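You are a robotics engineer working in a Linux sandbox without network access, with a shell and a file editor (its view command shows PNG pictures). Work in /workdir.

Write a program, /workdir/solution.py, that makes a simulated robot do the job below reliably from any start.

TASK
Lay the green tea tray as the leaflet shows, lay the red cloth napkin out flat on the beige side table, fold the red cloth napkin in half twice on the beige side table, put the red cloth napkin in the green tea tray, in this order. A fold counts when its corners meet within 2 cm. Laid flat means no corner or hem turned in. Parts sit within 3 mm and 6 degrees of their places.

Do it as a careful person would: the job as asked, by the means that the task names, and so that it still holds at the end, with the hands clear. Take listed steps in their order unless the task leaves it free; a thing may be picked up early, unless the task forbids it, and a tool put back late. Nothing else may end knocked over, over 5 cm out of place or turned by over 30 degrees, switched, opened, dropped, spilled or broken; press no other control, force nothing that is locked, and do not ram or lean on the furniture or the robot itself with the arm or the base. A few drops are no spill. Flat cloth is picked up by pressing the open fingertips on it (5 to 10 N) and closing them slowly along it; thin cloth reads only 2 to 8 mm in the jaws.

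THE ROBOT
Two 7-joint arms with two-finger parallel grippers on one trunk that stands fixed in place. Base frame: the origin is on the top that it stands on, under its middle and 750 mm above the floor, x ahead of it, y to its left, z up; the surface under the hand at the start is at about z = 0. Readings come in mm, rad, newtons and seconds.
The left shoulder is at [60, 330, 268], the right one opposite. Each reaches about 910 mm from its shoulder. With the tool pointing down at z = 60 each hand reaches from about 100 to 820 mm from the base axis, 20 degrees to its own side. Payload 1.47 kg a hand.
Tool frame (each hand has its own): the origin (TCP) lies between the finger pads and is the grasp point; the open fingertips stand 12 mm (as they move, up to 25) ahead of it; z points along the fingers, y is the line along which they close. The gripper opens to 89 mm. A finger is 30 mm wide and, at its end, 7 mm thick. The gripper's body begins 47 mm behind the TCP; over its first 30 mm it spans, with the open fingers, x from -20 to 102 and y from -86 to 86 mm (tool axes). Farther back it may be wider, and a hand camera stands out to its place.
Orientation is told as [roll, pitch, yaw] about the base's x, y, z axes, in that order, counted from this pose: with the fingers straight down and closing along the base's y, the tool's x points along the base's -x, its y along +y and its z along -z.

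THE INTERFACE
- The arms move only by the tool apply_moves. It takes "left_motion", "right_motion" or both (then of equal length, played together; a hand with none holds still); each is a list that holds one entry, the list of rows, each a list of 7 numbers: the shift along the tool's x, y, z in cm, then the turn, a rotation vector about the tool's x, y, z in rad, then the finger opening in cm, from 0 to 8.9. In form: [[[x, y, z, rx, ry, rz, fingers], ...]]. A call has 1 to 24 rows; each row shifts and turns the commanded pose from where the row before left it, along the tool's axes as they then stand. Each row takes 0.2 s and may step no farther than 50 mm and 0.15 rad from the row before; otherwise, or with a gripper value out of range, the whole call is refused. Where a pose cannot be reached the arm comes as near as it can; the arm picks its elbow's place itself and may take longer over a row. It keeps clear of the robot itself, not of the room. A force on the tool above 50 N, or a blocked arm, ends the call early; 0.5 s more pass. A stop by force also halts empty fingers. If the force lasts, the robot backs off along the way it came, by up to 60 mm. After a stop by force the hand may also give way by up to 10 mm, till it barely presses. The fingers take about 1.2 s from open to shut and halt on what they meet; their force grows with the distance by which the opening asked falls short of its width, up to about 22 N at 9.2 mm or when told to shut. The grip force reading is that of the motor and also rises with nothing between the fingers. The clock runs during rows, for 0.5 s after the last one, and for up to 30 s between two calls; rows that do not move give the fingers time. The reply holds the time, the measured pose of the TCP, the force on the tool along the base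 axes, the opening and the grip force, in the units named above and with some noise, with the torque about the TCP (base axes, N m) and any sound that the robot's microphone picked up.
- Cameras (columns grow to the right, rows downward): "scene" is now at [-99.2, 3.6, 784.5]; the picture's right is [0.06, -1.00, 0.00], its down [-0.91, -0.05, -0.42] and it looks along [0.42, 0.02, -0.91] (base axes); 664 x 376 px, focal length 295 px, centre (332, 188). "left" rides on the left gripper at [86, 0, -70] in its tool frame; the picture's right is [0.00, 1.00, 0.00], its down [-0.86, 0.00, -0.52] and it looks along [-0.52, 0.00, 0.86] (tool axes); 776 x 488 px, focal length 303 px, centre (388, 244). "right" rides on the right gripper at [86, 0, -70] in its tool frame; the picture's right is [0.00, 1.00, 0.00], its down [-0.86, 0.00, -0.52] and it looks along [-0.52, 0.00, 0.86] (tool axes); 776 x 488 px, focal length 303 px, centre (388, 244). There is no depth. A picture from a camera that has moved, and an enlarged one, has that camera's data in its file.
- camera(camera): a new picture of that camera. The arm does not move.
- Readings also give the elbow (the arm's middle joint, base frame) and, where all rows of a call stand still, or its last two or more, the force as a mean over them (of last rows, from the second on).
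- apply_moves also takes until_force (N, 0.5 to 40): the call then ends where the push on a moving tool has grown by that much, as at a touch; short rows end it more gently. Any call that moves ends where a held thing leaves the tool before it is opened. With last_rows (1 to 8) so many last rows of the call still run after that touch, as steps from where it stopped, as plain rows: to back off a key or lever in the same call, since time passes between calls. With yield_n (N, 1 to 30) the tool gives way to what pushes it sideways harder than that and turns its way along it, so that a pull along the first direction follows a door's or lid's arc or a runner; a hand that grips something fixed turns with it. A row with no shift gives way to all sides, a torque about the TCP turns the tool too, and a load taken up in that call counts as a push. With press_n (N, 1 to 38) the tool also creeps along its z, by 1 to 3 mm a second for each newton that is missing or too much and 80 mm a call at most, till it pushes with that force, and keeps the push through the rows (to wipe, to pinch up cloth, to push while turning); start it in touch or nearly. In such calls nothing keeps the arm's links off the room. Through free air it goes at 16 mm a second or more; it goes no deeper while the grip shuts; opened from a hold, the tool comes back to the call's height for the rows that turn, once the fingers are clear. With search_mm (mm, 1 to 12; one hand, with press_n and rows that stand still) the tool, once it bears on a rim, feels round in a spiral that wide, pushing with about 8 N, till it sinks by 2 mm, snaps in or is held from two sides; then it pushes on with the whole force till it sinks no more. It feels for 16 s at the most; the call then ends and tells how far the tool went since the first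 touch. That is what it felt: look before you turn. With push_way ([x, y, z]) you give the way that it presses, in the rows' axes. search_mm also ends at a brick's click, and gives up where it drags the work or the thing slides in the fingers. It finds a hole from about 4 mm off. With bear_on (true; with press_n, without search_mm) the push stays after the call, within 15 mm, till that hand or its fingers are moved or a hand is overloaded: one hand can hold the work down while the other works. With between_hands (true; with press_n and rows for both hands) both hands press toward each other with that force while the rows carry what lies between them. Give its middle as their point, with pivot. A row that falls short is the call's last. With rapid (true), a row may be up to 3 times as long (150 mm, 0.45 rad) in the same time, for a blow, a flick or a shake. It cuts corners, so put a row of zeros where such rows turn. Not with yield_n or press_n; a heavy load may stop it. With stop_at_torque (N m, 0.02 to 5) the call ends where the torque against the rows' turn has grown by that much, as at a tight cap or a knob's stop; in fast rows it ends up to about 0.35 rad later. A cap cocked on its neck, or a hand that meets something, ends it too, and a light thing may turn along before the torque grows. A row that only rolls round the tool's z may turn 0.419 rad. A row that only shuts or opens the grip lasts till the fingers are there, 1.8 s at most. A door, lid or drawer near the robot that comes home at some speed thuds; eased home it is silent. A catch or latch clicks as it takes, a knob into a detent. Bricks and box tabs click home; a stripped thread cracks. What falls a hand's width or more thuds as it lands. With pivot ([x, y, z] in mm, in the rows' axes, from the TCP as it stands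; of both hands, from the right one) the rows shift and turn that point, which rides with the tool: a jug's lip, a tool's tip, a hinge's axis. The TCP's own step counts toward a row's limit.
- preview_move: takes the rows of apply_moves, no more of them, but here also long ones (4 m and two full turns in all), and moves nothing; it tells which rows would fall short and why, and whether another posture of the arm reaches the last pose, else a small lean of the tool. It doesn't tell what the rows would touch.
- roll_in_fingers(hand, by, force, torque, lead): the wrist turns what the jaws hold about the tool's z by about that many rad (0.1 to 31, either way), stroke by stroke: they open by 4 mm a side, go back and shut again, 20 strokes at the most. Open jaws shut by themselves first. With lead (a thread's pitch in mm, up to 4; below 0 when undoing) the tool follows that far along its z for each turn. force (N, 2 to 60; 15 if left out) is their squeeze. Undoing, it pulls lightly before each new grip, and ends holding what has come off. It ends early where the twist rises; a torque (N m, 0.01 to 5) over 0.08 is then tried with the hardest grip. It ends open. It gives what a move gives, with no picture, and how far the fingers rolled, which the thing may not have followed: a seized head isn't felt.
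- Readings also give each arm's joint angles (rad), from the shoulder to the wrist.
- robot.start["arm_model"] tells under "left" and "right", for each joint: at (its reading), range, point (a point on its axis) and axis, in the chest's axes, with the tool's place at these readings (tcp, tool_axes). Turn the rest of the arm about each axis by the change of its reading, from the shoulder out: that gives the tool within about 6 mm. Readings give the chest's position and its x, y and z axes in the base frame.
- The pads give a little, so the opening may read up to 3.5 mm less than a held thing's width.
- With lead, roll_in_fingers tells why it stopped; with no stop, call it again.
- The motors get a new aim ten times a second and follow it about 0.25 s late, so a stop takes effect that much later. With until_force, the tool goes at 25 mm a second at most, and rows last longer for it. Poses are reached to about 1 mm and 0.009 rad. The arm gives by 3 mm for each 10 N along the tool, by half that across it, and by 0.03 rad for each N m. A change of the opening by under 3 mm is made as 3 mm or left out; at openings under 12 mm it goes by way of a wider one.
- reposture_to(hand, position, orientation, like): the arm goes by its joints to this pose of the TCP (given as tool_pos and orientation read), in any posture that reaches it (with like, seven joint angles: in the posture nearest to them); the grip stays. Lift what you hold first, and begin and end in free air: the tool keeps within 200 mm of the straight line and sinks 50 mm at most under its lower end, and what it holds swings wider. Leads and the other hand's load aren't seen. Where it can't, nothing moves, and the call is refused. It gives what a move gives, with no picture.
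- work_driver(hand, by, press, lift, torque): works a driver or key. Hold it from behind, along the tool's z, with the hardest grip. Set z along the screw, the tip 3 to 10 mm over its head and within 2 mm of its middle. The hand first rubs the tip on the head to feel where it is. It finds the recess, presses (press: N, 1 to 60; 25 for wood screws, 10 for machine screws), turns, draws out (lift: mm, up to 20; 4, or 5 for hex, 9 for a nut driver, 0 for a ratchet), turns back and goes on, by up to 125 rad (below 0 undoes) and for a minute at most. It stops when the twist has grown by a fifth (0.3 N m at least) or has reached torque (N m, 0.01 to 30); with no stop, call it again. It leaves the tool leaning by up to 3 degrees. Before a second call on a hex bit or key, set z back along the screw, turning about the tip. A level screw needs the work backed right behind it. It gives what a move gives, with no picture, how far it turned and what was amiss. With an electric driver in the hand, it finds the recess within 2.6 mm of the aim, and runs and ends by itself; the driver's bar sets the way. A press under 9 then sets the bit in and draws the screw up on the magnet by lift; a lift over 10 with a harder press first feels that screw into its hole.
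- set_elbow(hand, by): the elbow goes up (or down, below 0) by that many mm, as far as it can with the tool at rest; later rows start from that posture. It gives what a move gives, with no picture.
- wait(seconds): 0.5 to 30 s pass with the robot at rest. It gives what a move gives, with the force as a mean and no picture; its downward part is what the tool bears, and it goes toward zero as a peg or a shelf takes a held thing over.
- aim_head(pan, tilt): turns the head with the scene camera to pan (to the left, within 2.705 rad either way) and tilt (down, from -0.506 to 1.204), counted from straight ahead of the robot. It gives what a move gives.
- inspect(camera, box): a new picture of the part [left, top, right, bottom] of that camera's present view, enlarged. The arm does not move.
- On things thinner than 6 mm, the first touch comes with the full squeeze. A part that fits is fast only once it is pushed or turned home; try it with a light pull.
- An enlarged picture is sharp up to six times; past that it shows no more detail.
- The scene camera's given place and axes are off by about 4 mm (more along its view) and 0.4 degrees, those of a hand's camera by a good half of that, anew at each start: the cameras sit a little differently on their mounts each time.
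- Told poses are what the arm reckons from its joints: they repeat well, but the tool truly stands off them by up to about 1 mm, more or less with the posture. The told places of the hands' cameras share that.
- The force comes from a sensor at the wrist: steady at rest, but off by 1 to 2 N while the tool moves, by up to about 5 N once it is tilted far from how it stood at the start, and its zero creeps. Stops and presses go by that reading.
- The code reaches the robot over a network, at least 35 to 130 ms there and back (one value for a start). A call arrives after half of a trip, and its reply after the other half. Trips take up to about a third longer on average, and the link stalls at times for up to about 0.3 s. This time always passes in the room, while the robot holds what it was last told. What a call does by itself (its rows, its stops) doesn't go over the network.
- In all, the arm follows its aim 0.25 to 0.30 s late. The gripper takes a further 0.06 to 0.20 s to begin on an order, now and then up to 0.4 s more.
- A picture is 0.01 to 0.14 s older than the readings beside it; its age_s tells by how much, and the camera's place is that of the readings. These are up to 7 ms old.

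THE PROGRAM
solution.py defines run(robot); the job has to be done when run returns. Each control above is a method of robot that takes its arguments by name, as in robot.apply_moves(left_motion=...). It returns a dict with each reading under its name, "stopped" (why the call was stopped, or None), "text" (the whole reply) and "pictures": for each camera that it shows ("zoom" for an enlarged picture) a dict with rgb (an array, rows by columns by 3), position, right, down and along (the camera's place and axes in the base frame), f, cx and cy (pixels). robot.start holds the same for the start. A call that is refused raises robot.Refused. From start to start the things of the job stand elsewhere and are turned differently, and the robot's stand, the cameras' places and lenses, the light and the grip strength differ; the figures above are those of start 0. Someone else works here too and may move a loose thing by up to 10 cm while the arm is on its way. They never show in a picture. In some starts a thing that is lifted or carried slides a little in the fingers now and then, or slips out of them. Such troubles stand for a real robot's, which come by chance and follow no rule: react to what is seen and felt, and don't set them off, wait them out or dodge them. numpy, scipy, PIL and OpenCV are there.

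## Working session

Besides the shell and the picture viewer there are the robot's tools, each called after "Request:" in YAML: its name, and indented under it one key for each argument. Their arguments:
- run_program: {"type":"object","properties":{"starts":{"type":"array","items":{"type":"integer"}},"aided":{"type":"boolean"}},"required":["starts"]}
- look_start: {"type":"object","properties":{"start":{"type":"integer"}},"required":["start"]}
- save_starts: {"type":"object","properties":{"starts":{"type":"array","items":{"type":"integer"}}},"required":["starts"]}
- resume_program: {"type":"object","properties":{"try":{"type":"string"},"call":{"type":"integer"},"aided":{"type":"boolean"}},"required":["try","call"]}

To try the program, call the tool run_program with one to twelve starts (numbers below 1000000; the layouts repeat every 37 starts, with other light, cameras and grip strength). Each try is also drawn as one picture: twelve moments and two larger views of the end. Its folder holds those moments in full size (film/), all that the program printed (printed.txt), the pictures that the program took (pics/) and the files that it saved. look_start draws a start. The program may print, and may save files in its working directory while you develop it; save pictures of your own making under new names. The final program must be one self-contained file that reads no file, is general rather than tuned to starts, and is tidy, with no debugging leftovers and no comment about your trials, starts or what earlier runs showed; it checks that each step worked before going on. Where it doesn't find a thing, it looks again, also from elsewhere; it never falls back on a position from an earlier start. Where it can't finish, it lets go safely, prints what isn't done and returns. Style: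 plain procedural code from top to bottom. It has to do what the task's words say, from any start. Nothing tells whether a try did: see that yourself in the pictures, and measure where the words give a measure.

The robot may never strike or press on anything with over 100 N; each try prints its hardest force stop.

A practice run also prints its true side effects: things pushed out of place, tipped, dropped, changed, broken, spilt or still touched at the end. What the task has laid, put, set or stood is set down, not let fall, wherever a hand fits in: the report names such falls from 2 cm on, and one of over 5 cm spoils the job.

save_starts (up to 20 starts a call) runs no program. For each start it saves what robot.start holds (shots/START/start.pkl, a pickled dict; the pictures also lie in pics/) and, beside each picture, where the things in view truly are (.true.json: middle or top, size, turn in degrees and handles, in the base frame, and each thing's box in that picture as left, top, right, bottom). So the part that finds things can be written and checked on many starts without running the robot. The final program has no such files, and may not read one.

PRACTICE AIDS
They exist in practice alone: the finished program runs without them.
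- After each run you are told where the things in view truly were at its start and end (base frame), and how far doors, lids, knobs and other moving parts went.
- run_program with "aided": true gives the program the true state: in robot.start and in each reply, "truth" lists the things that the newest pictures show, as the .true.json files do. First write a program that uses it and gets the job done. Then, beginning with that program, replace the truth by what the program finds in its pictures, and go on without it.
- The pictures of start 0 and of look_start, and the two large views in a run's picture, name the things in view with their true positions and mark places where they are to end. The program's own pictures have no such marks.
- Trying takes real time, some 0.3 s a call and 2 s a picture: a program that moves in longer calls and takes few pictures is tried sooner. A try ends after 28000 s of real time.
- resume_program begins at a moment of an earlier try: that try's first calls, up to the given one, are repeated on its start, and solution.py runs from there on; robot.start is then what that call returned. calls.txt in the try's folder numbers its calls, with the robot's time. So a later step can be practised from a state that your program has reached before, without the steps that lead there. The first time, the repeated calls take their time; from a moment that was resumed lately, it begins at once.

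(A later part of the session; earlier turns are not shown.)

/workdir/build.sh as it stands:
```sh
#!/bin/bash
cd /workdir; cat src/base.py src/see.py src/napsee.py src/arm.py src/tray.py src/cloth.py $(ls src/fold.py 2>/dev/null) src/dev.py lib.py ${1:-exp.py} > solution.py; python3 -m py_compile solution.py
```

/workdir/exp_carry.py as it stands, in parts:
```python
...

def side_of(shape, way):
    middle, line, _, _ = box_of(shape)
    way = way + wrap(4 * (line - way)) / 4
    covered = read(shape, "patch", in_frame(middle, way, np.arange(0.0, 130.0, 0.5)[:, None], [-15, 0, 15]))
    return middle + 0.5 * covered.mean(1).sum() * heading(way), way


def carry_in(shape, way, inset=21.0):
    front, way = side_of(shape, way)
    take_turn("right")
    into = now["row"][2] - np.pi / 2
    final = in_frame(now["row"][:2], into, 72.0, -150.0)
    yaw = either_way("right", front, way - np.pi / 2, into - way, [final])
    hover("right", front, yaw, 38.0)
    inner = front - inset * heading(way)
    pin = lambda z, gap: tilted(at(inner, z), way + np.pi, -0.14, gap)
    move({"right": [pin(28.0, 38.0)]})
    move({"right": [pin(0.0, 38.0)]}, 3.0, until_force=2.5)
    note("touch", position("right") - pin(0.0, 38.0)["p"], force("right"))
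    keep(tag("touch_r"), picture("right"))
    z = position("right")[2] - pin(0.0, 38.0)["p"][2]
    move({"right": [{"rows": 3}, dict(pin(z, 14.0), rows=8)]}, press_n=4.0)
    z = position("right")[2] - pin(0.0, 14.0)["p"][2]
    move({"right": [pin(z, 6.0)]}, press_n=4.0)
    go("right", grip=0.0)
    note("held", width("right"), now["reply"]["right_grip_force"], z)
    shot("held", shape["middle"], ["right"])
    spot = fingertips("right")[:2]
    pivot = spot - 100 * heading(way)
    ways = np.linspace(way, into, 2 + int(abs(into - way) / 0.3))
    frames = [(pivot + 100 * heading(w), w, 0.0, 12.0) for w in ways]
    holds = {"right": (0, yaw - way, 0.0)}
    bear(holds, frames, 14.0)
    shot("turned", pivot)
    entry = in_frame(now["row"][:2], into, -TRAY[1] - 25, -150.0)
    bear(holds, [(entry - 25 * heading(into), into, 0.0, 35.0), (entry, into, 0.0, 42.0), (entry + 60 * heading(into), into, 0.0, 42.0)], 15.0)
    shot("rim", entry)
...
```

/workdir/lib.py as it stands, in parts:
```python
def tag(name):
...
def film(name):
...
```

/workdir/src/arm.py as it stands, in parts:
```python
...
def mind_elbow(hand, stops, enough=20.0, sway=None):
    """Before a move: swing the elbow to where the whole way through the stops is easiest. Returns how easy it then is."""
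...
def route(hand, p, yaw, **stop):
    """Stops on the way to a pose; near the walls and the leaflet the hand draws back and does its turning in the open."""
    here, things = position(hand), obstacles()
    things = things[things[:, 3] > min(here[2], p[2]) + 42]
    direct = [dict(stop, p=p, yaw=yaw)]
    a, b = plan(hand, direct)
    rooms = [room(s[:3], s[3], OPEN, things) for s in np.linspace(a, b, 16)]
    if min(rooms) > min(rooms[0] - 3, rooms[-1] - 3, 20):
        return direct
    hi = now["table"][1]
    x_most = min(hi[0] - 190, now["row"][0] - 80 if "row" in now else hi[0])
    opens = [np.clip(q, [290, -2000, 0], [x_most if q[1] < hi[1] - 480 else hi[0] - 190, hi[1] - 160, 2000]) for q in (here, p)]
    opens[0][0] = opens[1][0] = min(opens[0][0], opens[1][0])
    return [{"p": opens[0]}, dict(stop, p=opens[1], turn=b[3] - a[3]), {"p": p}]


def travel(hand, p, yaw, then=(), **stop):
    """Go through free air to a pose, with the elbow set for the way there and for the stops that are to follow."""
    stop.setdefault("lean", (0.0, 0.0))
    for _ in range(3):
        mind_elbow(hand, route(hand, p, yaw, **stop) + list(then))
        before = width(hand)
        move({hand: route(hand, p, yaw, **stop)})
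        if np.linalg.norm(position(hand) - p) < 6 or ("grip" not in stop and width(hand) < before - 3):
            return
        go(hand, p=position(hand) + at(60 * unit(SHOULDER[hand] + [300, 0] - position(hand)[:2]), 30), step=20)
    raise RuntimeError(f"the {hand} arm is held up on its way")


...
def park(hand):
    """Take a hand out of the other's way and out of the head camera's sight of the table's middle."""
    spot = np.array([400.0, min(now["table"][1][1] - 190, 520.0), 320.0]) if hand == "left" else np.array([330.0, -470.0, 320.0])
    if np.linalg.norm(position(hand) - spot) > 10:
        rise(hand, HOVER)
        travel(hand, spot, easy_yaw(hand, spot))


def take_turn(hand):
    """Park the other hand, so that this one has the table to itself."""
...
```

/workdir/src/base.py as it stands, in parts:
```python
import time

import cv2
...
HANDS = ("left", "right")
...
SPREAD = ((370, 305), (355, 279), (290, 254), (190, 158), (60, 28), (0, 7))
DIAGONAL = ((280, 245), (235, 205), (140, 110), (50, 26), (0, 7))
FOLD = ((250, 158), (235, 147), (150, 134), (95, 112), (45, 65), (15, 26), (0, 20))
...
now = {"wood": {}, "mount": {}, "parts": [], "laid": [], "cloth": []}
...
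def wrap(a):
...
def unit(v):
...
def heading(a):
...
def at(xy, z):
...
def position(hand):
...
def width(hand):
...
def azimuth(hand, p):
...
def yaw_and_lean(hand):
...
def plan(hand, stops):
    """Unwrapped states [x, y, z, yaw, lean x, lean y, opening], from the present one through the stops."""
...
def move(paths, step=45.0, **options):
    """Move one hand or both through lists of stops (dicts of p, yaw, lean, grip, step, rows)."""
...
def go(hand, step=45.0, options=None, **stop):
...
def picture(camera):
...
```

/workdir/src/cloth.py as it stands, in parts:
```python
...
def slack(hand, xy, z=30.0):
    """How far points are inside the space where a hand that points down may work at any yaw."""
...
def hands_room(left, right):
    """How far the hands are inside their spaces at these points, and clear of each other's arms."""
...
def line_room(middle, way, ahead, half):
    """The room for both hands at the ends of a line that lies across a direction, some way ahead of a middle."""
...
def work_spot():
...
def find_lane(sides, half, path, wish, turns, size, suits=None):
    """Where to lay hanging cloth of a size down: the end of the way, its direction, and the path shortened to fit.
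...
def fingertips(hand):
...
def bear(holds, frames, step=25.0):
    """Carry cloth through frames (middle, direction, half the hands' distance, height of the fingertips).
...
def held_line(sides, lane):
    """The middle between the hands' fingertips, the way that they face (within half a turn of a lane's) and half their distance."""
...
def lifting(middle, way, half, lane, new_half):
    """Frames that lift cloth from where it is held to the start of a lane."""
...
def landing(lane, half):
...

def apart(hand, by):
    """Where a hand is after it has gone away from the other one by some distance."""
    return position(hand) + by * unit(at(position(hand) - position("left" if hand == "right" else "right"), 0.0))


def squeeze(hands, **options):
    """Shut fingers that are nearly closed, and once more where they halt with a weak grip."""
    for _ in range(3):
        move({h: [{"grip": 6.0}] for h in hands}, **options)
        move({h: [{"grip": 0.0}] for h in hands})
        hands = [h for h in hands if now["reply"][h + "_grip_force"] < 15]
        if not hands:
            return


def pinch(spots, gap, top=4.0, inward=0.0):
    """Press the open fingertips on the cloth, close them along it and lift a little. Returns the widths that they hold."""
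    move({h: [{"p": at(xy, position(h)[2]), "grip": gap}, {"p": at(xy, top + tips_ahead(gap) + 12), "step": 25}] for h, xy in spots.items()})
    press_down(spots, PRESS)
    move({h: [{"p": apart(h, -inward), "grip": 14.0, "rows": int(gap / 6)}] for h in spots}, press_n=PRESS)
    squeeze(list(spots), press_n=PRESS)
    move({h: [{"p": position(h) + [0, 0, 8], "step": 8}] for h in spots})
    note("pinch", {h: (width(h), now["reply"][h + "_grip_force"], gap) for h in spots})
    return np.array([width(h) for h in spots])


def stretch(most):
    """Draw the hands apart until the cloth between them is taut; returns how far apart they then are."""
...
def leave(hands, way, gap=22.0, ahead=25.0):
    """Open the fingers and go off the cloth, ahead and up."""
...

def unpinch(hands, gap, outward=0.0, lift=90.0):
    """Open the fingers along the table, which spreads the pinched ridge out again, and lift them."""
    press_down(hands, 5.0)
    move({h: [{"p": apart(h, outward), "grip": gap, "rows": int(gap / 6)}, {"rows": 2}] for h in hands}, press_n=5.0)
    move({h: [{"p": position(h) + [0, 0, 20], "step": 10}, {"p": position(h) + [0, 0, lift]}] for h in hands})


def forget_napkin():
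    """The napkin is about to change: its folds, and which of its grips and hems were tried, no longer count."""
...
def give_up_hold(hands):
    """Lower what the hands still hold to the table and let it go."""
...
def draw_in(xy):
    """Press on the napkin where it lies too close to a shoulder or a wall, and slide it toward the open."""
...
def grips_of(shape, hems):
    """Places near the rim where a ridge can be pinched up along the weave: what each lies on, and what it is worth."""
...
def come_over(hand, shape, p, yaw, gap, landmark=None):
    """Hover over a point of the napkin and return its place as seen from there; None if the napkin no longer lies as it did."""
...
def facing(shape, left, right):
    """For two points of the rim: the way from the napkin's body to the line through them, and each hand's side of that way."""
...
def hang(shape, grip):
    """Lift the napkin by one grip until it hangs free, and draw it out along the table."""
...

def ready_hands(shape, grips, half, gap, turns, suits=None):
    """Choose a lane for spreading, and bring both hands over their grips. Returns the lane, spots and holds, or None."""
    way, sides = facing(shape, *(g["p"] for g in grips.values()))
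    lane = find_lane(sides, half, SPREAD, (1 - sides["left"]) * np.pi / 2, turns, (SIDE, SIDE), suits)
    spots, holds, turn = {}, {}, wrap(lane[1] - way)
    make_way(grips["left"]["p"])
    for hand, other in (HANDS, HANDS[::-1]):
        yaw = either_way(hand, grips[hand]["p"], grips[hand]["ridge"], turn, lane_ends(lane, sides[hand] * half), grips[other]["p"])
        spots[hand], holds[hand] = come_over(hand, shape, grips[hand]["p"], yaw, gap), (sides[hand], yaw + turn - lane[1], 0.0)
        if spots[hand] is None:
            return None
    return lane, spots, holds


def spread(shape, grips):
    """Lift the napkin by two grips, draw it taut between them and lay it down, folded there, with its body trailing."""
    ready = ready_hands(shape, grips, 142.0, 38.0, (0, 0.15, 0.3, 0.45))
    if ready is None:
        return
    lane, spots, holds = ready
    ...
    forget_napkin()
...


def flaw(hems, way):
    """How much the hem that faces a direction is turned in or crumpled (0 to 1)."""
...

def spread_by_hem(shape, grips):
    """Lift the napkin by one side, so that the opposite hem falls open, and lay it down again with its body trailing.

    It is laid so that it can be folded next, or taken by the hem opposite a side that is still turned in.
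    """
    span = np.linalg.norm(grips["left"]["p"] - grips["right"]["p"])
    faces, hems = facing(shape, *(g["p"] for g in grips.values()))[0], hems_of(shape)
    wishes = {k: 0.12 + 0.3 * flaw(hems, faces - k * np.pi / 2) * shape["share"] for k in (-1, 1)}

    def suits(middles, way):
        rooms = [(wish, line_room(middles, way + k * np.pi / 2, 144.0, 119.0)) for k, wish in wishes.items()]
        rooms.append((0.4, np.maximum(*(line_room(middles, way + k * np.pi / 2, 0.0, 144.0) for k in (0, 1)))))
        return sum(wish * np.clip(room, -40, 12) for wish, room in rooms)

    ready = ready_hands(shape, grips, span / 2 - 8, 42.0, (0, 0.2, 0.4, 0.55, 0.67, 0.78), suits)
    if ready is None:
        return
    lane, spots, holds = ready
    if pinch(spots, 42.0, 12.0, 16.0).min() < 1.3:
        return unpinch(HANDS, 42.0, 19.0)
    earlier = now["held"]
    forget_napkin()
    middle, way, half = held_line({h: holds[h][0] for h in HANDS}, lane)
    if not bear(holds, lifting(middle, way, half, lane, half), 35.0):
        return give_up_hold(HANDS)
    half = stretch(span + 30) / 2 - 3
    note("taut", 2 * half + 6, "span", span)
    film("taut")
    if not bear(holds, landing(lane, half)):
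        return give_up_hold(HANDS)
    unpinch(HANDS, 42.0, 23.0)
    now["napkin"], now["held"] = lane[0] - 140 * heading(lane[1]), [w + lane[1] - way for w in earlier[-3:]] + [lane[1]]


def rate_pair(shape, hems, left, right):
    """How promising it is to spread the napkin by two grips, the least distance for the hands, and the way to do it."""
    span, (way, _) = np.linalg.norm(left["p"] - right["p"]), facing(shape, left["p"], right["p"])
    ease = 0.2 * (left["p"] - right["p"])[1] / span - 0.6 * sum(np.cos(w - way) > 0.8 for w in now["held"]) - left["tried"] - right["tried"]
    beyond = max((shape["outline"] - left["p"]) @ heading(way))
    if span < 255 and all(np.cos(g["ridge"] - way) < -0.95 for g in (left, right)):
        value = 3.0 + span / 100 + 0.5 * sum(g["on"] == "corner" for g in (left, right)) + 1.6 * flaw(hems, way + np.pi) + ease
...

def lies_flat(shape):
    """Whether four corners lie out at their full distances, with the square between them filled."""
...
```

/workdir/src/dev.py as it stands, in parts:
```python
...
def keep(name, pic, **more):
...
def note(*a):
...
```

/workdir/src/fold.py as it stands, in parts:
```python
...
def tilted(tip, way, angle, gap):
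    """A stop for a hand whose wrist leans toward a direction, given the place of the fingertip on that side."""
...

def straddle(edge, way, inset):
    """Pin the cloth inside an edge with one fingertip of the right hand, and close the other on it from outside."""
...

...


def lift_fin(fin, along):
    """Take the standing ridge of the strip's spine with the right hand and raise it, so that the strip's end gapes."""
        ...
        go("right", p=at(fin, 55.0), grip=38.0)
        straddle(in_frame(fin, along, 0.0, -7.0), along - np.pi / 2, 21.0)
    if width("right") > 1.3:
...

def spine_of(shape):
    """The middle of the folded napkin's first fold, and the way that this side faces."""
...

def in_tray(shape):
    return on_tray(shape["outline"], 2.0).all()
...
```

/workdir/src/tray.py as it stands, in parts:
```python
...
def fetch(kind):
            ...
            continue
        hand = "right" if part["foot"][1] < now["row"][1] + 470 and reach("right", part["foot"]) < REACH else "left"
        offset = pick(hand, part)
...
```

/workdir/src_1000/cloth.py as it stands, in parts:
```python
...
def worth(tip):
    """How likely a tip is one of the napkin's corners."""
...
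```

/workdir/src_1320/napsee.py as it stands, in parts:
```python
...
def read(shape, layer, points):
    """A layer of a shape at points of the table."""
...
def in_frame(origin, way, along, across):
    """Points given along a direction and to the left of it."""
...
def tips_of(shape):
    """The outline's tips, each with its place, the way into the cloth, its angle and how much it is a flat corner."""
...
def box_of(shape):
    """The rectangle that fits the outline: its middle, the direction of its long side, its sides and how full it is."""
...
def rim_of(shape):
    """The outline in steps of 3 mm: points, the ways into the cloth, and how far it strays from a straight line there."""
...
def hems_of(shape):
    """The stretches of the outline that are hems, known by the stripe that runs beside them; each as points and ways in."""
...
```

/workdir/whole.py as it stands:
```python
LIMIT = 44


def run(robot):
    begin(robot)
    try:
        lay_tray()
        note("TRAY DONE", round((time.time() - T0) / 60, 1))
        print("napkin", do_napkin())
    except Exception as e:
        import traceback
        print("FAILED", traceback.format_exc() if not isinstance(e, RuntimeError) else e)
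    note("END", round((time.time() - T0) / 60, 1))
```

```bash
cd /workdir; cp -r src src_1445; python3 - <<'E'
import re
def sub(f,a,b,n=1):
    s=open(f).read(); assert s.count(a)>=1,(f,a); open(f,'w').write(s.replace(a,b) if n==0 else s.replace(a,b,n))
# tray: hand choice
sub('src/tray.py','part["foot"][1] < now["row"][1] + 470 and','part["foot"][1] < max(now["row"][1] + 470, 90) and')
# route keeps clear of the other hand
sub('src/arm.py','''    opens[0][0] = opens[1][0] = min(opens[0][0], opens[1][0])
''','''    opens[0][0] = opens[1][0] = min(opens[0][0], opens[1][0])
    other, side = (position("right"), 1) if hand == "left" else (position("left"), -1)
    for q in opens:
        if np.linalg.norm((q - other)[:2]) < 240:
            q[1] = min(other[1] + side * np.sqrt(240 ** 2 - (q[0] - other[0]) ** 2), hi[1] - 130)
''')
sub('src/arm.py','''        mind_elbow(hand, route(hand, p, yaw, **stop) + list(then))
        before = width(hand)
''','''        before = width(hand)
        for _ in range(3):
            if mind_elbow(hand, route(hand, p, yaw, **stop) + list(then)) > 0:
                break
            a, b = plan(hand, route(hand, p, yaw, **stop))[:2]
            go(hand, p=0.7 * a[:3] + 0.3 * b[:3], turn=0.3 * (b[3] - a[3]))
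''')
sub('src/arm.py','np.array([400.0, min(now["table"][1][1] - 190, 520.0), 320.0])','np.array([450.0, min(now["table"][1][1] - 190, 520.0), 320.0])')
sub('src/base.py','DIAGONAL = ','BY_HEM = ((400, 298), (385, 274), (320, 249), (220, 153), (100, 38), (24, 26), (30, 8))\nDIAGONAL = ')
f='src/cloth.py'
s=open(f).read()
a=s.index('def apart('); b=s.index('def squeeze(')
s=s[:a]+s[b:]
s=s.replace('def pinch(spots, gap, top=4.0, inward=0.0):','def pinch(spots, gap, top=4.0):')
s=s.replace('[{"p": apart(h, -inward), "grip": 14.0, "rows": int(gap / 6)}]','[{"grip": 14.0, "rows": int(gap / 6)}]')
s=s.replace('def unpinch(hands, gap, outward=0.0, lift=90.0):','def unpinch(hands, gap, slide=(0.0, 0.0)):')
s=s.replace('{"p": apart(h, outward), "grip": gap, "rows": int(gap / 6)}','{"p": position(h) + at(slide, 0.0), "grip": gap, "rows": int(gap / 6)}')
s=s.replace('{"p": position(h) + [0, 0, lift]}] for h in hands})','{"p": position(h) + [0, 0, 90]}] for h in hands})')
s=s.replace('def ready_hands(shape, grips, half, gap, turns, suits=None):','def ready_hands(shape, grips, half, gap, path, turns, suits=None):')
s=s.replace('find_lane(sides, half, SPREAD, (1 -','find_lane(sides, half, path, (1 -')
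s=s.replace('ready_hands(shape, grips, 142.0, 38.0, (0,','ready_hands(shape, grips, 142.0, 38.0, SPREAD, (0,')
a=s.index('def spread_by_hem('); b=s.index('def lies_flat(')
s=s[:a]+'''def spread_by_hem(shape, grips):
    """Lift the napkin by a ridge along one hem, so that the other hems fall open, lay it down and smooth the ridge out.

    It is laid so that it can be folded next, or taken by the hem opposite a side that is still turned in.
    """
    span = np.linalg.norm(grips["left"]["p"] - grips["right"]["p"])
    faces, hems = facing(shape, *(g["p"] for g in grips.values()))[0], hems_of(shape)
    wishes = {k: 0.12 + 0.3 * flaw(hems, faces - k * np.pi / 2) * shape["share"] for k in (-1, 1)}

    def suits(middles, way):
        rooms = [(wish, line_room(middles, way + k * np.pi / 2, 130.0, 143.0)) for k, wish in wishes.items()]
        rooms.append((0.4, np.maximum(*(line_room(middles, way + k * np.pi / 2, 0.0, 144.0) for k in (0, 1)))))
        return sum(wish * np.clip(room, -40, 12) for wish, room in rooms)

    ready = ready_hands(shape, grips, min(span / 2 + 8, 144.0), 36.0, BY_HEM, (0, 0.2, 0.4, 0.55, 0.67, 0.78), suits)
    if ready is None:
        return
    lane, spots, holds = ready
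    if pinch(spots, 36.0, 12.0).min() < 1.3:
        return unpinch(HANDS, 36.0, 14 * heading(faces))
    earlier = now["held"]
    forget_napkin()
    holds = {h: (side, yaw + wrap(2 * yaw - np.pi) / -2, 0.0) for h, (side, yaw, _) in holds.items()}
    middle, way, half = held_line({h: holds[h][0] for h in HANDS}, lane)
    if not bear(holds, lifting(middle, way, half - 1, lane, half - 2), 35.0):
        return give_up_hold(HANDS)
    half = stretch(310.0) / 2 - 3
    note("taut", 2 * half + 6, "span", span)
    film("taut")
    if not bear(holds, landing(lane, half)):
        return give_up_hold(HANDS)
    film("landed")
    unpinch(HANDS, 42.0, 30 * heading(lane[1]))
    now["napkin"], now["held"] = lane[0] - 140 * heading(lane[1]), [w + lane[1] - way for w in earlier[-3:]] + [lane[1]]


def hem_grips(shape, hems):
    """Places where a ridge can be pinched up along the rim: each with the way into the cloth, and what it is worth."""
    places = []
    for tip in tips_of(shape):
        for side in (-1, 1) if tip["square"] > 0.55 else ():
            inward = tip["way"] + side * np.pi / 4
            places.append((in_frame(tip["p"], inward, 0.0, -side * 14.0), inward, "corner", 0.5))
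    for hem in hems:
        places += [(hem["points"][i], hem["ways"][i], "hem", 0.0) for i in np.linspace(0, len(hem["points"]) - 1, len(hem["points"]) // 7 + 2).astype(int)]
    if shape["share"] > 0.72:
        points, ways, stray = rim_of(shape)
        places += [(points[i], ways[i], "cloth", -0.4) for i in np.flatnonzero(stray < 6)[::4]]
    grips = [{"p": p + 28 * heading(inward), "inward": inward, "ridge": inward + np.pi / 2, "on": on, "worth": worth} for p, inward, on, worth in places]
    return [g for g in grips if read(shape, "patch", in_frame(g["p"], g["inward"], [[-20], [0], [22]], [-8, 0, 8])).mean() > 0.8]


def rate_hem(shape, hems, left, right):
    """How promising it is to lift the napkin by a ridge through two grips at its rim."""
    way, _ = facing(shape, left["p"], right["p"])
    if max(np.cos(g["inward"] - way) for g in (left, right)) > -0.95:
        return -np.inf
    value = 3.0 + np.linalg.norm(left["p"] - right["p"]) / 100 + 1.6 * flaw(hems, way + np.pi)
    line, hemmed = np.linspace(left["p"], right["p"], 20) + 28 * heading(way), np.vstack([shape["middle"]] + [h["points"] for h in hems])
    if np.mean(np.linalg.norm(line[:, None] - hemmed, axis=-1).min(1) < 16) > 0.62:
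        return value
    return value - 1.2 if shape["share"] > 0.72 and max((shape["outline"] - left["p"]) @ heading(way)) < 60 else -np.inf


def rate_spread(shape, hems, left, right):
    """How promising it is to spread the napkin by any two grips."""
    beyond = max((shape["outline"] - left["p"]) @ heading(facing(shape, left["p"], right["p"])[0]))
    return min(np.linalg.norm(left["p"] - right["p"]), 290) / 200 - beyond * np.clip(5 * (shape["share"] - 0.45), 0, 1) / 110


def promise(grip):
    """What a grip is worth, less if it was tried before."""
    return grip["worth"] - 0.6 * sum(np.linalg.norm(grip["p"] - p) < 25 for p in now["tried"])


def unfold(shape):
    """One step toward a flat napkin: spread it by a hem, else by two grips far apart, else hang it by one."""
    hems, choices = hems_of(shape), []
    grips = grips_of(shape, hems)
    for step, rate, places in ((spread_by_hem, rate_hem, hem_grips(shape, hems)), (spread, rate_spread, grips)):
        near = {h: [g for g in places if slack(h, g["p"]) > 0] for h in HANDS}
        for left, right in itertools.product(near["left"], near["right"]):
            line = left["p"] - right["p"]
            if np.linalg.norm(line) > 200 and line[1] > -30:
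                again = sum(np.cos(w - facing(shape, left["p"], right["p"])[0]) > 0.8 for w in now["held"])
                choices.append((rate(shape, hems, left, right) + promise(left) + promise(right) + 0.2 * unit(line)[1] - 0.6 * again, step, left, right))
    for value, step, left, right in sorted(choices, key=lambda c: -c[0]):
        if np.isfinite(value) and shape["share"] > 0.235 and hands_room(left["p"], right["p"]) > 0 and len(now["tried"]) < 10:
            note(step.__name__.upper(), value, [(g["p"], g["on"], round(g["worth"], 2)) for g in (left, right)])
            now["tried"] += [left["p"], right["p"]]
            return step(shape, {"left": left, "right": right})
    grip = max(grips, key=lambda g: promise(g) + 0.7 * (g["on"] in ("tip", "corner")) + g["cover"] + 0.01 * min(slack("left", g["p"]), 5)
               + (np.linalg.norm(g["p"] - shape["middle"]) - 0.5 * np.linalg.norm(g["p"] - work_spot())) / 300)
    note("HANG", grip["p"], grip["on"], grip["worth"], slack("left", grip["p"]))
    now["tried"].append(grip["p"])
    if slack("left", grip["p"]) > 0:
        return hang(shape, grip)
    draw_in(grip["p"])


'''+s[b:]
open(f,'w').write(s)
sub('src/base.py','import time\n','import itertools\nimport time\n')
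f='src/fold.py'
s=open(f).read()
a=s.index('def straddle('); b=s.index('def lift_fin(')
s=s[:a]+'''def straddle(edge, way, inset, tilt):
    """Pin the cloth inside an edge with one fingertip of the right hand, and close the other on it from outside."""
    def pinned(z, gap):
        return tilted(at(edge - inset * heading(way), z), way + np.pi, -tilt, gap)

    move({"right": [pinned(28.0, inset + 16)]})
    move({"right": [pinned(-3.0, inset + 16)]}, 3.0, until_force=3.0)
    move({"right": [{"rows": 4}]}, press_n=5.0)
    z = position("right")[2] - pinned(0.0, inset + 16)["p"][2]
    move({"right": [dict(pinned(z, 14.0), rows=8)]}, press_n=5.0)
    move({"right": [pinned(position("right")[2] - pinned(0.0, 14.0)["p"][2], 6.0)]}, press_n=5.0)
    squeeze(["right"], press_n=5.0)
    note("straddle", width("right"), now["reply"]["right_grip_force"], "z", z, inset, tilt)
    return width("right")


'''+s[b:]
s=s.replace('along - np.pi / 2, 21.0)','along - np.pi / 2, 21.0, 0.04)')
a=s.index('def spine_of('); b=s.index('def in_tray(')
s=s[:a]+'''def side_of(shape, way):
    """The middle of the folded napkin's side that faces about a direction, and the way that it faces."""
    middle, line, _, _ = box_of(shape)
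    way = way + wrap(4 * (line - way)) / 4
    covered = read(shape, "patch", in_frame(middle, way, np.arange(0.0, 130.0, 0.5)[:, None], [-15, 0, 15]))
    return middle + 0.5 * covered.mean(1).sum() * heading(way), way


def draw_into_tray(shape):
    """Take the napkin at its last fold, turn it toward the tray and draw it, low, over the rim."""
    fold, inset, tilt = ((1, 24.0, 0.0), (1, 32.0, 0.03), (0, 22.0, 0.06), (1, 40.0, 0.0), (0, 26.0, 0.0))[len(now["tried"]) % 5]
    (edge, way), into = side_of(shape, now["folds"][fold]), now["row"][2] - np.pi / 2
    now["tried"].append(edge)
    take_turn("right")
    yaw = min(way - np.pi / 2, azimuth("right", edge) - 0.32)
    edge = come_over("right", shape, edge, yaw, 38.0)
    if edge is None:
        return
    if straddle(edge, way, inset, tilt) > 1.3:
        film("held")
        keep(tag("held_r"), picture("right"))
        pivot = fingertips("right")[:2] - 95 * heading(way)
        course = [(in_frame(now["row"][:2], into, d, -139.0), into, 0.0, z) for d, z in INTO_TRAY if d > min((pivot - now["row"][:2]) @ heading(into) + 110, 30)]
        aim = into + wrap(np.arctan2(*(course[0][0] - pivot)[::-1]) - into)
        frames = [(pivot + 95 * heading(w), w, 0.0, 12.0) for w in np.linspace(way, aim, 2 + int(abs(aim - way) / 0.35))]
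        holds = {"right": (0, yaw - way, 0.0)}
        if bear(holds, frames, 15.0):
            film("turned")
            bear(holds, course, 15.0)
        turned = yaw_and_lean("right")[0] - yaw + way
        now["napkin"], now["folds"] = position("right")[:2] - 70 * heading(turned), [w + turned - way for w in now["folds"]]
        way = turned
    leave(["right"], way, 22.0, 5.0)


'''+s[b:]
open(f,'w').write(s)
sub('src/base.py','now = {','# The way into the tray: the distance past its middle and the height of the fingertips.\nINTO_TRAY = ((-180, 30), (-150, 42), (-90, 42), (37, 24), (72, 12))\nnow = {')
E
./build.sh whole.py; cat t31.py; cat t23.py; cat t22.py
```

```text
exec(open('/workdir/mock.py').read())
def rect(mid,way,a,b):
    grid=mesh(mid-260,mid+260,CELL,2.0); d=grid[...,:2]-mid; u,v=d@heading(way),d@heading(way+np.pi/2)
    red=((abs(u)<a)&(abs(v)<b))*1.0; st=sum((abs(w+h-47-55*k)<2.5)*1.0 for w,h in ((u,a+1),(v,b+1)) for k in range(5))
    return shape_of(grid,red,np.clip(st,0,1)*red,np.ones(red.shape,bool))
lanes=[]
fl=G['find_lane']
def f2(*a,**k):
    r=fl(*a,**k); lanes.append((r,now['dev_lane'])); return r
G['find_lane']=f2
def look(mid):
    park('right'); travel('left',at(mid,400.),azimuth('left',mid)+np.pi); m.log.clear(); m.t=0
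def leaflet_gap():
    L=obstacles(); L=L[L[:,3]<500]; best=1e9
    for s in m.log[::2]:
        for h in HANDS:
            b=balls(h,s[h][0],s[h][2]); 
            if b[:,2].min()>300: continue
            dz=np.maximum(b[:,None,2]-L[None,:,3],0); D=np.hypot(np.maximum(np.linalg.norm(b[:,None,:2]-L[None,:,:2],axis=-1)-L[None,:,2],0),dz)-b[:,None,3]
            D[:,(L[:,2]==70)]=1e9
            if D.min()<best: best=D.min(); i,j=np.unravel_index(D.argmin(),D.shape); w=(h[0],b[i].round().astype(int).tolist(),L[j].round().astype(int).tolist())
    return f'things {best:.0f}'+(str(w) if best<12 else '')
for tray in [(x,y) for x in (322,372) for y in (-434,-384,-334,-284,-234,-184)]:
    m=setup(tray,2.2); mid,way=work_spot(),0.1
    out=''
    for k in range(0):
        sh=rect(mid,way,156,156); use(sh); look(mid); unfold(sh); l,dv=lanes[-1]; mid,way=l[0]-144*heading(l[1]),l[1]
        out+=f" hem {mid.round()} {way:.2f} {l[2][0][0]:.0f} free {dv[0]:.0f} sides {[int(line_room(mid,way+k*np.pi/2,144.,119.)) for k in range(4)]} {audit(m)} |"
    print(tray,out)
    sh=rect(mid,way,156,156); use(sh); look(mid); assert lies_flat(sh); ok=fold_once(sh); l,dv=lanes[-1]
    mid,way=l[0]-65*heading(l[1]),l[1]
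    print('   fold1',ok,mid.round(),round(way,2),round(l[2][0][0]),'free %.0f lies %.0f'%dv[:2],'room %.0f'%strip_room(mid,way+np.pi/2),audit(m),leaflet_gap())
    sh=rect(mid,way,76,158); use(sh); look(mid); assert folded_once(sh); ok=fold_again(sh); print('   fold2',ok,audit(m),leaflet_gap())
    mid=now['napkin']; sh=rect(mid,way,78,79); use(sh); look(mid); assert folded_twice(sh); draw_into_tray(sh); print('   carry',(now['napkin']-tray).round(),np.round(now['folds'],2),audit(m),leaflet_gap())
exec(open('/workdir/mock.py').read())
def flat(mid,way):
    grid=mesh(mid-260,mid+260,CELL,2.0); d=grid[...,:2]-mid; u,v=d@heading(way),d@heading(way+np.pi/2)
    red=((abs(u)<156)&(abs(v)<156))*1.0; st=sum((abs(w-k)<2.5)*1.0 for w in (u,v) for k in np.arange(-110,111,55))
    return shape_of(grid,red,np.clip(st,0,1)*red,np.ones(red.shape,bool))
lanes=[]
fl=G['find_lane']
def f2(*a,**k):
    r=fl(*a,**k); lanes.append(r); return r
G['find_lane']=f2
for tray in ((322,-434),(372,-434),(322,-184),(372,-184),(322,-284),(372,-334)):
    m=setup(tray); now.update(creases=[],held=[]); mid,way=work_spot(),0.1; ident=0
    for k in range(6):
        sh=flat(mid,way); use(sh); m.log.clear(); before=list(now['held'])
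        park('right'); travel('left',at(mid,400.),azimuth('left',mid)+np.pi); m.log.clear()
        unfold(sh); l=lanes[-1]
        mid,way=l[0]-144*heading(l[1]),l[1]
        import copy; 
        print(tray,'lane',l[0],round(l[1],2),round(l[2][0][0]),'held',[int(round(wrap(w-way)/1.57)) for w in now['held']],audit(m),end='')
        sh=flat(mid,way); use(sh); keepf=dict(now); m.log.clear(); park('right'); travel('left',at(mid,400.),azimuth('left',mid)+np.pi); m.log.clear()
        ok=fold_once(sh); print(' | fold',ok,audit(m) if ok else ''); now['folds']=[]
f='/workdir/runs/067_start7/0346_view.pkl'; sh=load_shape(f); m=setup((322,-434)); now.update(creases=[],held=[]); use(sh); G['note']=print; unfold(sh); print(audit(m))
# policy decisions on stored views: python3 t22.py cols res files...
import sys,os,re
args=sys.argv[1:]
exec(open('/workdir/mock.py').read())
import cv2
U={}; exec(open('/workdir/util.py').read(),U)
os.chdir('/workdir'); fs=[f for p in args[2:] for q in sorted(glob.glob(p)) for f in (sorted(glob.glob(q+'/*_view.pkl')) if os.path.isdir(q) else [q])]
fs=[os.path.abspath(f) for f in fs]; os.chdir('/tmp/mock')
cols,res,half=int(args[0]),float(args[1]),230
ims=[]; DRY=os.environ.get('DRY')
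real={k:G[k] for k in ('spread','spread_by_hem','hang','draw_in')}
for f in fs:
    d=pickle.load(open(f,'rb')); sh=load_shape(f)
    c=re.findall(r'calibrated \[.*?\] \[ *(\S+) +(\S+)',open(os.path.dirname(f)+'/log.txt').read())
    tray=(float(c[-1][0])-107.5,float(c[-1][1])) if c else (372,-434)
    m=setup(tray); now.update(creases=[],held=[],napkin=sh['middle']); use(sh); got=[]
    for k in real:
        def fake(*a,k=k):
            got.append((k,a))
            if DRY and k!='draw_in': real[k](*a)
        fake.__name__=k; G[k]=fake
    t0=time.time(); G['unfold'](sh); dt=time.time()-t0
    t=[t for t in d['truth'] or [] if 'napkin' in t['name']]; t=t[0] if t else None
    im=U['shape_pic'](sh,half,res,t,U['rect'](d['pic'],sh['middle'],2,half,res)); c=sh['middle']
    px=lambda q:(int((half-(q[1]-c[1]))/res),int((half-(q[0]-c[0]))/res))
    k,a=got[0]; gs=list(a[1].values()) if k.startswith('spread') else [a[1]] if k=='hang' else [{'p':a[0],'ridge':0}]
    for g in gs:
        for s in (-1,1): cv2.line(im,px(in_frame(g['p'],g['ridge'],-15,s*22)),px(in_frame(g['p'],g['ridge'],15,s*22)),(255,255,255),2)
    cv2.putText(im,f"{f.split('_start')[-1][:-9]} {sh['share']:.2f} {k} "+' '.join(g.get('on','') for g in gs),(3,12),0,.42,(160,0,160),1); ims.append(im)
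    if DRY: print(f[-24:],k,audit(m) if m.log else '',round(dt,1))
U['save']('a',U['grid'](ims,cols))
```

```bash
cd /workdir; (timeout 250 python3 t31.py 2>&1 | grep -v "fold1\|fold2" | cut -c1-200) > /tmp/a.txt & (sed -i 's/,round(l\[2\]\[0\]\[0\]),.held./,round(l[2][0][0]),"free %.0f lies %.0f"%now["dev_lane"][:2],"held"/' t23.py; timeout 250 python3 t23.py 2>&1 | cut -c1-220) > /tmp/b.txt & (DRY=1 timeout 250 python3 t22.py 8 2.0 'runs/076_start17/0[5-9]*_view.pkl' 'runs/076_start19/0[5-9]*_view.pkl' 'runs/076_start21/0[5-8]*_view.pkl' 'runs/076_start29/0[5-9]*_view.pkl' 2>&1 | cut -c1-200) > /tmp/c.txt; wait; cat /tmp/a.txt /tmp/b.txt /tmp/c.txt; nproc
```

```text
(322, -434) 
   carry [-31.  -2.] [-3.14 -1.57] arms 161 wall 28 joint 0.11 t 43 things 11('r', [377, -506, 114, 26], [430, -513, 31, 85])
(322, -384) 
   carry [-31.  -2.] [3.14 4.71] arms 219 wall 78 joint 0.11 t 42 things 11('r', [377, -456, 114, 26], [430, -463, 31, 85])
(322, -334) 
   carry [-31.  -2.] [3.14 4.71] arms 229 wall 136 joint 0.10 t 41 things 11('r', [377, -406, 114, 26], [430, -413, 31, 85])
(322, -284) 
   carry [-31.  -2.] [-3.14 -1.57] arms 180 wall 179 joint 0.14 t 43 things 11('r', [377, -356, 114, 26], [430, -363, 31, 85])
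(322, -234) 
   carry [-31.  -2.] [3.14 4.71] arms 219 wall 226 joint 0.14 t 42 things 8('r', [490, 42, 114, 26], [526, 41, 5, 100])
(322, -184) 
   carry [-31.  -2.] [3.14 4.71] arms 181 wall 223 joint 0.16 t 42 things 11('r', [377, -256, 114, 26], [430, -263, 31, 85])
(372, -434) 
   carry [-32.  -2.] [3.14 4.71] arms 168 wall 26 joint 0.30 t 41 things 11('r', [427, -506, 114, 26], [480, -513, 31, 85])
(372, -384) 
   carry [-31.  -2.] [3.14 4.71] arms 196 wall 89 joint 0.30 t 41 things 11('r', [427, -456, 114, 26], [480, -463, 31, 85])
(372, -334) 
   carry [-31.  -2.] [3.14 4.71] arms 186 wall 131 joint 0.29 t 41 things 11('r', [427, -406, 114, 26], [480, -413, 31, 85])
(372, -284) 
   carry [-31.  -2.] [3.14 4.71] arms 205 wall 174 joint 0.28 t 42 things 11('r', [427, -356, 114, 26], [480, -363, 31, 85])
(372, -234) 
   carry [-32.  -2.] [3.14 4.71] arms 218 wall 224 joint 0.28 t 40 things 11('r', [427, -306, 114, 26], [480, -313, 31, 85])
(372, -184) 
   carry [-31.  -2.] [3.14 4.71] arms 210 wall 273 joint 0.28 t 39 things 2('r', [347, -44, 36, 16], [346, -59, 6, 20])
(322, -434) lane [230. -34.] 3.69 304 free -0 lies -29 held [0] arms 50 wall 33 joint 0.16 t 38 | fold True arms 51 wall 21 joint 0.23 t 73
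(322, -434) lane [230. -34.] 3.69 304 free -0 lies -29 held [0] arms 56 wall 28 joint 0.20 t 117 | fold True arms 51 wall 32 joint 0.23 t 152
(322, -434) lane [230. -34.] 3.69 304 free -0 lies -29 held [0] arms 56 wall 26 joint 0.20 t 195 | fold True arms 51 wall 30 joint 0.23 t 232
(322, -434) lane [230. -34.] 3.69 304 free -0 lies -29 held [0] arms 56 wall 26 joint 0.19 t 275 | fold True arms 51 wall 29 joint 0.23 t 310
(322, -434) lane [230. -34.] 3.69 304 free -0 lies -29 held [0] arms 56 wall 25 joint 0.19 t 354 | fold True arms 51 wall 29 joint 0.23 t 389
(322, -434) lane [230. -34.] 3.69 304 free -0 lies -29 held [0] arms 56 wall 25 joint 0.19 t 433 | fold True arms 51 wall 28 joint 0.23 t 469
(372, -434) lane [240. -14.] 3.54 328 free 2 lies 1 held [0] arms 54 wall 40 joint 0.16 t 39 | fold True arms 54 wall 26 joint 0.31 t 74
(372, -434) lane [530. 106.] 0.4 328 free 2 lies 10 held [0] arms 57 wall 19 joint 0.45 t 117 | fold True arms 54 wall 34 joint 0.31 t 155
(372, -434) lane [530. 106.] 0.4 328 free 2 lies 10 held [0] arms 57 wall 8 joint 0.45 t 196 | fold True arms 54 wall 24 joint 0.31 t 237
(372, -434) lane [530. 106.] 0.4 328 free 2 lies 10 held [0] arms 57 wall 18 joint 0.45 t 281 | fold True arms 54 wall 35 joint 0.31 t 318
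(372, -434) lane [530. 106.] 0.4 328 free 2 lies 10 held [0] arms 57 wall 7 joint 0.45 t 359 | fold True arms 54 wall 25 joint 0.31 t 399
(372, -434) lane [530. 106.] 0.4 328 free 2 lies 10 held [0] arms 57 wall 18 joint 0.45 t 444 | fold True arms 54 wall 34 joint 0.31 t 481
(322, -184) lane [560. 236.] -0.2 376 free 2 lies -41 held [0] arms 62 wall 234 joint 0.11 t 40 | fold True arms 100 wall 234 joint 0.24 t 80
(322, -184) lane [210. 326.] 2.94 328 free 4 lies -0 held [0] arms 75 wall 262 joint 0.05 t 125 | fold True arms 100 wall 256 joint 0.23 t 161
(322, -184) lane [210. 326.] 2.94 328 free 4 lies -0 held [0] arms 81 wall 259 joint 0.05 t 204 | fold True arms 100 wall 259 joint 0.23 t 242
(322, -184) lane [210. 326.] 2.94 328 free 4 lies -0 held [0] arms 79 wall 254 joint 0.05 t 285 | fold True arms 100 wall 246 joint 0.24 t 322
(322, -184) lane [210. 326.] 2.94 328 free 4 lies -0 held [0] arms 81 wall 261 joint 0.05 t 368 | fold True arms 100 wall 260 joint 0.23 t 404
(322, -184) lane [210. 326.] 2.94 328 free 4 lies -0 held [0] arms 79 wall 256 joint 0.05 t 447 | fold True arms 100 wall 251 joint 0.24 t 483
(372, -184) lane [590. 246.] -0.2 400 free 4 lies -22 held [0] arms 74 wall 230 joint 0.10 t 42 | fold True arms 100 wall 225 joint 0.26 t 85
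(372, -184) lane [210. 316.] 2.94 352 free 1 lies -0 held [0] arms 84 wall 259 joint 0.03 t 129 | fold True arms 100 wall 258 joint 0.25 t 166
(372, -184) lane [210. 316.] 2.94 352 free 1 lies -0 held [0] arms 84 wall 250 joint 0.03 t 209 | fold True arms 100 wall 249 joint 0.25 t 245
(372, -184) lane [210. 316.] 2.94 352 free 1 lies -0 held [0] arms 79 wall 235 joint 0.04 t 289 | fold True arms 100 wall 261 joint 0.25 t 327
(372, -184) lane [210. 316.] 2.94 352 free 1 lies -0 held [0] arms 84 wall 249 joint 0.03 t 370 | fold True arms 100 wall 246 joint 0.25 t 408
(372, -184) lane [210. 316.] 2.94 352 free 1 lies -0 held [0] arms 75 wall 232 joint 0.04 t 451 | fold True arms 100 wall 257 joint 0.25 t 490
(322, -284) lane [550. 336.] 0.0 376 free 6 lies 0 held [0] arms 95 wall 116 joint 0.52 t 41 | fold True arms 98 wall 139 joint 0.25 t 80
(322, -284) lane [550. 336.] 0.0 376 free 6 lies 0 held [0] arms 72 wall 88 joint 0.52 t 126 | fold True arms 97 wall 101 joint 0.26 t 165
(322, -284) lane [550. 336.] 0.0 376 free 6 lies 0 held [0] arms 1 wall 108 joint -1.71 t 227 L[294. 476. 273.] R[294. 196. 273.] [-39. 259. 473.  55.] [ 24. 171. 478.  52.] | fold True arms 98 wall 136 joint -12.97 t 27
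(322, -284) lane [550. 336.] 0.0 376 free 6 lies 0 held [0] arms 36 wall 74 joint -12.89 t 318 | fold True arms -59 wall 144 joint -12.28 t 359 L[279. 356. 171.] R[192.  75. 171.] [279. 356. 433.  52.] [273. 326. 465.  5
(322, -284) lane [550. 336.] 0.0 376 free 6 lies 0 held [0] arms 36 wall 108 joint -12.31 t 403 | fold True arms -60 wall 135 joint -12.27 t 443 L[279. 356. 171.] R[192.  75. 171.] [279. 356. 433.  52.] [273. 326. 464.  
(322, -284) lane [550. 336.] 0.0 376 free 6 lies 0 held [0] arms 36 wall 74 joint -12.30 t 487 | fold True arms -60 wall 143 joint -12.26 t 528 L[279. 356. 171.] R[192.  75. 171.] [279. 356. 433.  52.] [273. 326. 464.  5
(372, -334) lane [590. 236.] -0.2 400 free 5 lies -21 held [0] arms 80 wall 87 joint 0.11 t 40 | fold True arms 100 wall 81 joint 0.28 t 81
(372, -334) lane [250. 196.] 2.59 328 free 5 lies -9 held [0] arms 96 wall 116 joint 0.18 t 126 | fold True arms 99 wall 115 joint 0.27 t 162
(372, -334) lane [250. 196.] 2.59 328 free 5 lies -9 held [0] arms 98 wall 125 joint 0.18 t 207 | fold True arms 99 wall 125 joint 0.27 t 243
(372, -334) lane [250. 196.] 2.59 328 free 5 lies -9 held [0] arms 98 wall 101 joint 0.18 t 289 | fold True arms 99 wall 109 joint 0.27 t 325
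(372, -334) lane [250. 196.] 2.59 328 free 5 lies -9 held [0] arms 98 wall 121 joint 0.18 t 370 | fold True arms 99 wall 129 joint 0.27 t 406
(372, -334) lane [250. 196.] 2.59 328 free 5 lies -9 held [0] arms 98 wall 94 joint 0.18 t 451 | fold True arms 99 wall 97 joint 0.27 t 489
HANG [264.03556428 255.64463638] tip -0.06034395 -30.03823635559595
arms 504 wall 34 joint 0.41 t 10
76_start17/0539_view.pkl hang arms 364 wall 205 joint 0.03 t 36 0.9
76_start17/0589_view.pkl spread_by_hem arms 63 wall 250 joint -0.03 t 41 1.1
76_start17/0643_view.pkl spread_by_hem arms 51 wall 175 joint -0.03 t 39 2.0
76_start17/0716_view.pkl spread_by_hem arms 22 wall 253 joint 0.50 t 37 2.3
76_start17/0776_view.pkl spread_by_hem arms 69 wall 258 joint -0.01 t 38 1.3
76_start17/0821_view.pkl spread_by_hem arms 67 wall 258 joint -0.01 t 38 2.7
76_start17/0880_view.pkl spread_by_hem arms 67 wall 258 joint -0.01 t 38 2.5
76_start17/0937_view.pkl spread_by_hem arms 64 wall 217 joint 0.49 t 38 1.7
76_start17/0997_view.pkl spread_by_hem arms 68 wall 220 joint 0.50 t 38 1.8
76_start19/0501_view.pkl spread arms 72 wall 203 joint 0.53 t 35 1.0
76_start19/0571_view.pkl spread_by_hem arms 66 wall 182 joint 0.01 t 37 1.7
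76_start19/0656_view.pkl spread_by_hem arms 97 wall 175 joint 0.58 t 37 1.7
76_start19/0727_view.pkl spread_by_hem arms 91 wall 189 joint 0.05 t 38 2.3
76_start19/0797_view.pkl spread_by_hem arms 92 wall 189 joint 0.05 t 38 2.0
76_start19/0854_view.pkl spread_by_hem arms 74 wall 183 joint 0.57 t 38 2.0
76_start19/0907_view.pkl spread_by_hem arms 21 wall 178 joint 0.03 t 42 2.0
76_start19/0971_view.pkl spread_by_hem arms 70 wall 179 joint 0.57 t 38 1.6
76_start21/0540_view.pkl spread_by_hem arms 69 wall 117 joint 0.19 t 38 0.9
76_start21/0605_view.pkl spread_by_hem arms 77 wall 140 joint 0.53 t 38 1.2
76_start21/0668_view.pkl spread_by_hem arms 43 wall 163 joint -0.02 t 37 1.2
76_start21/0737_view.pkl spread_by_hem arms 12 wall 69 joint 0.05 t 41 L[490. 184. 297.] R[425. -42. 297.] [467. 102. 375.  26.] [449.  40. 375.  26.] 1.2
76_start21/0801_view.pkl spread_by_hem arms 33 wall 161 joint 0.27 t 38 1.2
76_start21/0864_view.pkl spread_by_hem arms 18 wall 150 joint 0.13 t 38 L[339. 279.  25.] R[230. 111.  49.] [309. 239. 150.  27.] [262. 191. 127.  26.] 1.2
76_start29/0546_view.pkl spread_by_hem arms 45 wall 21 joint 0.27 t 37 1.2
76_start29/0610_view.pkl spread_by_hem arms 43 wall 29 joint 0.22 t 41 1.2
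76_start29/0665_view.pkl spread_by_hem arms 75 wall 28 joint 0.36 t 38 1.3
76_start29/0732_view.pkl spread_by_hem arms 85 wall 33 joint 0.17 t 39 1.4
76_start29/0796_view.pkl spread_by_hem arms 36 wall 29 joint 0.19 t 37 1.1
76_start29/0860_view.pkl spread_by_hem arms 0 wall 33 joint 0.53 t 41 L[249.   7. 292.] R[ 354. -191.  292.] [289. -69. 370.  26.] [ 314. -115.  370.   26.] 1.2
76_start29/0914_view.pkl spread_by_hem arms 91 wall 25 joint 0.22 t 38 1.4
76_start29/0975_view.pkl spread_by_hem arms 39 wall 29 joint 0.50 t 38 1.3
2
```

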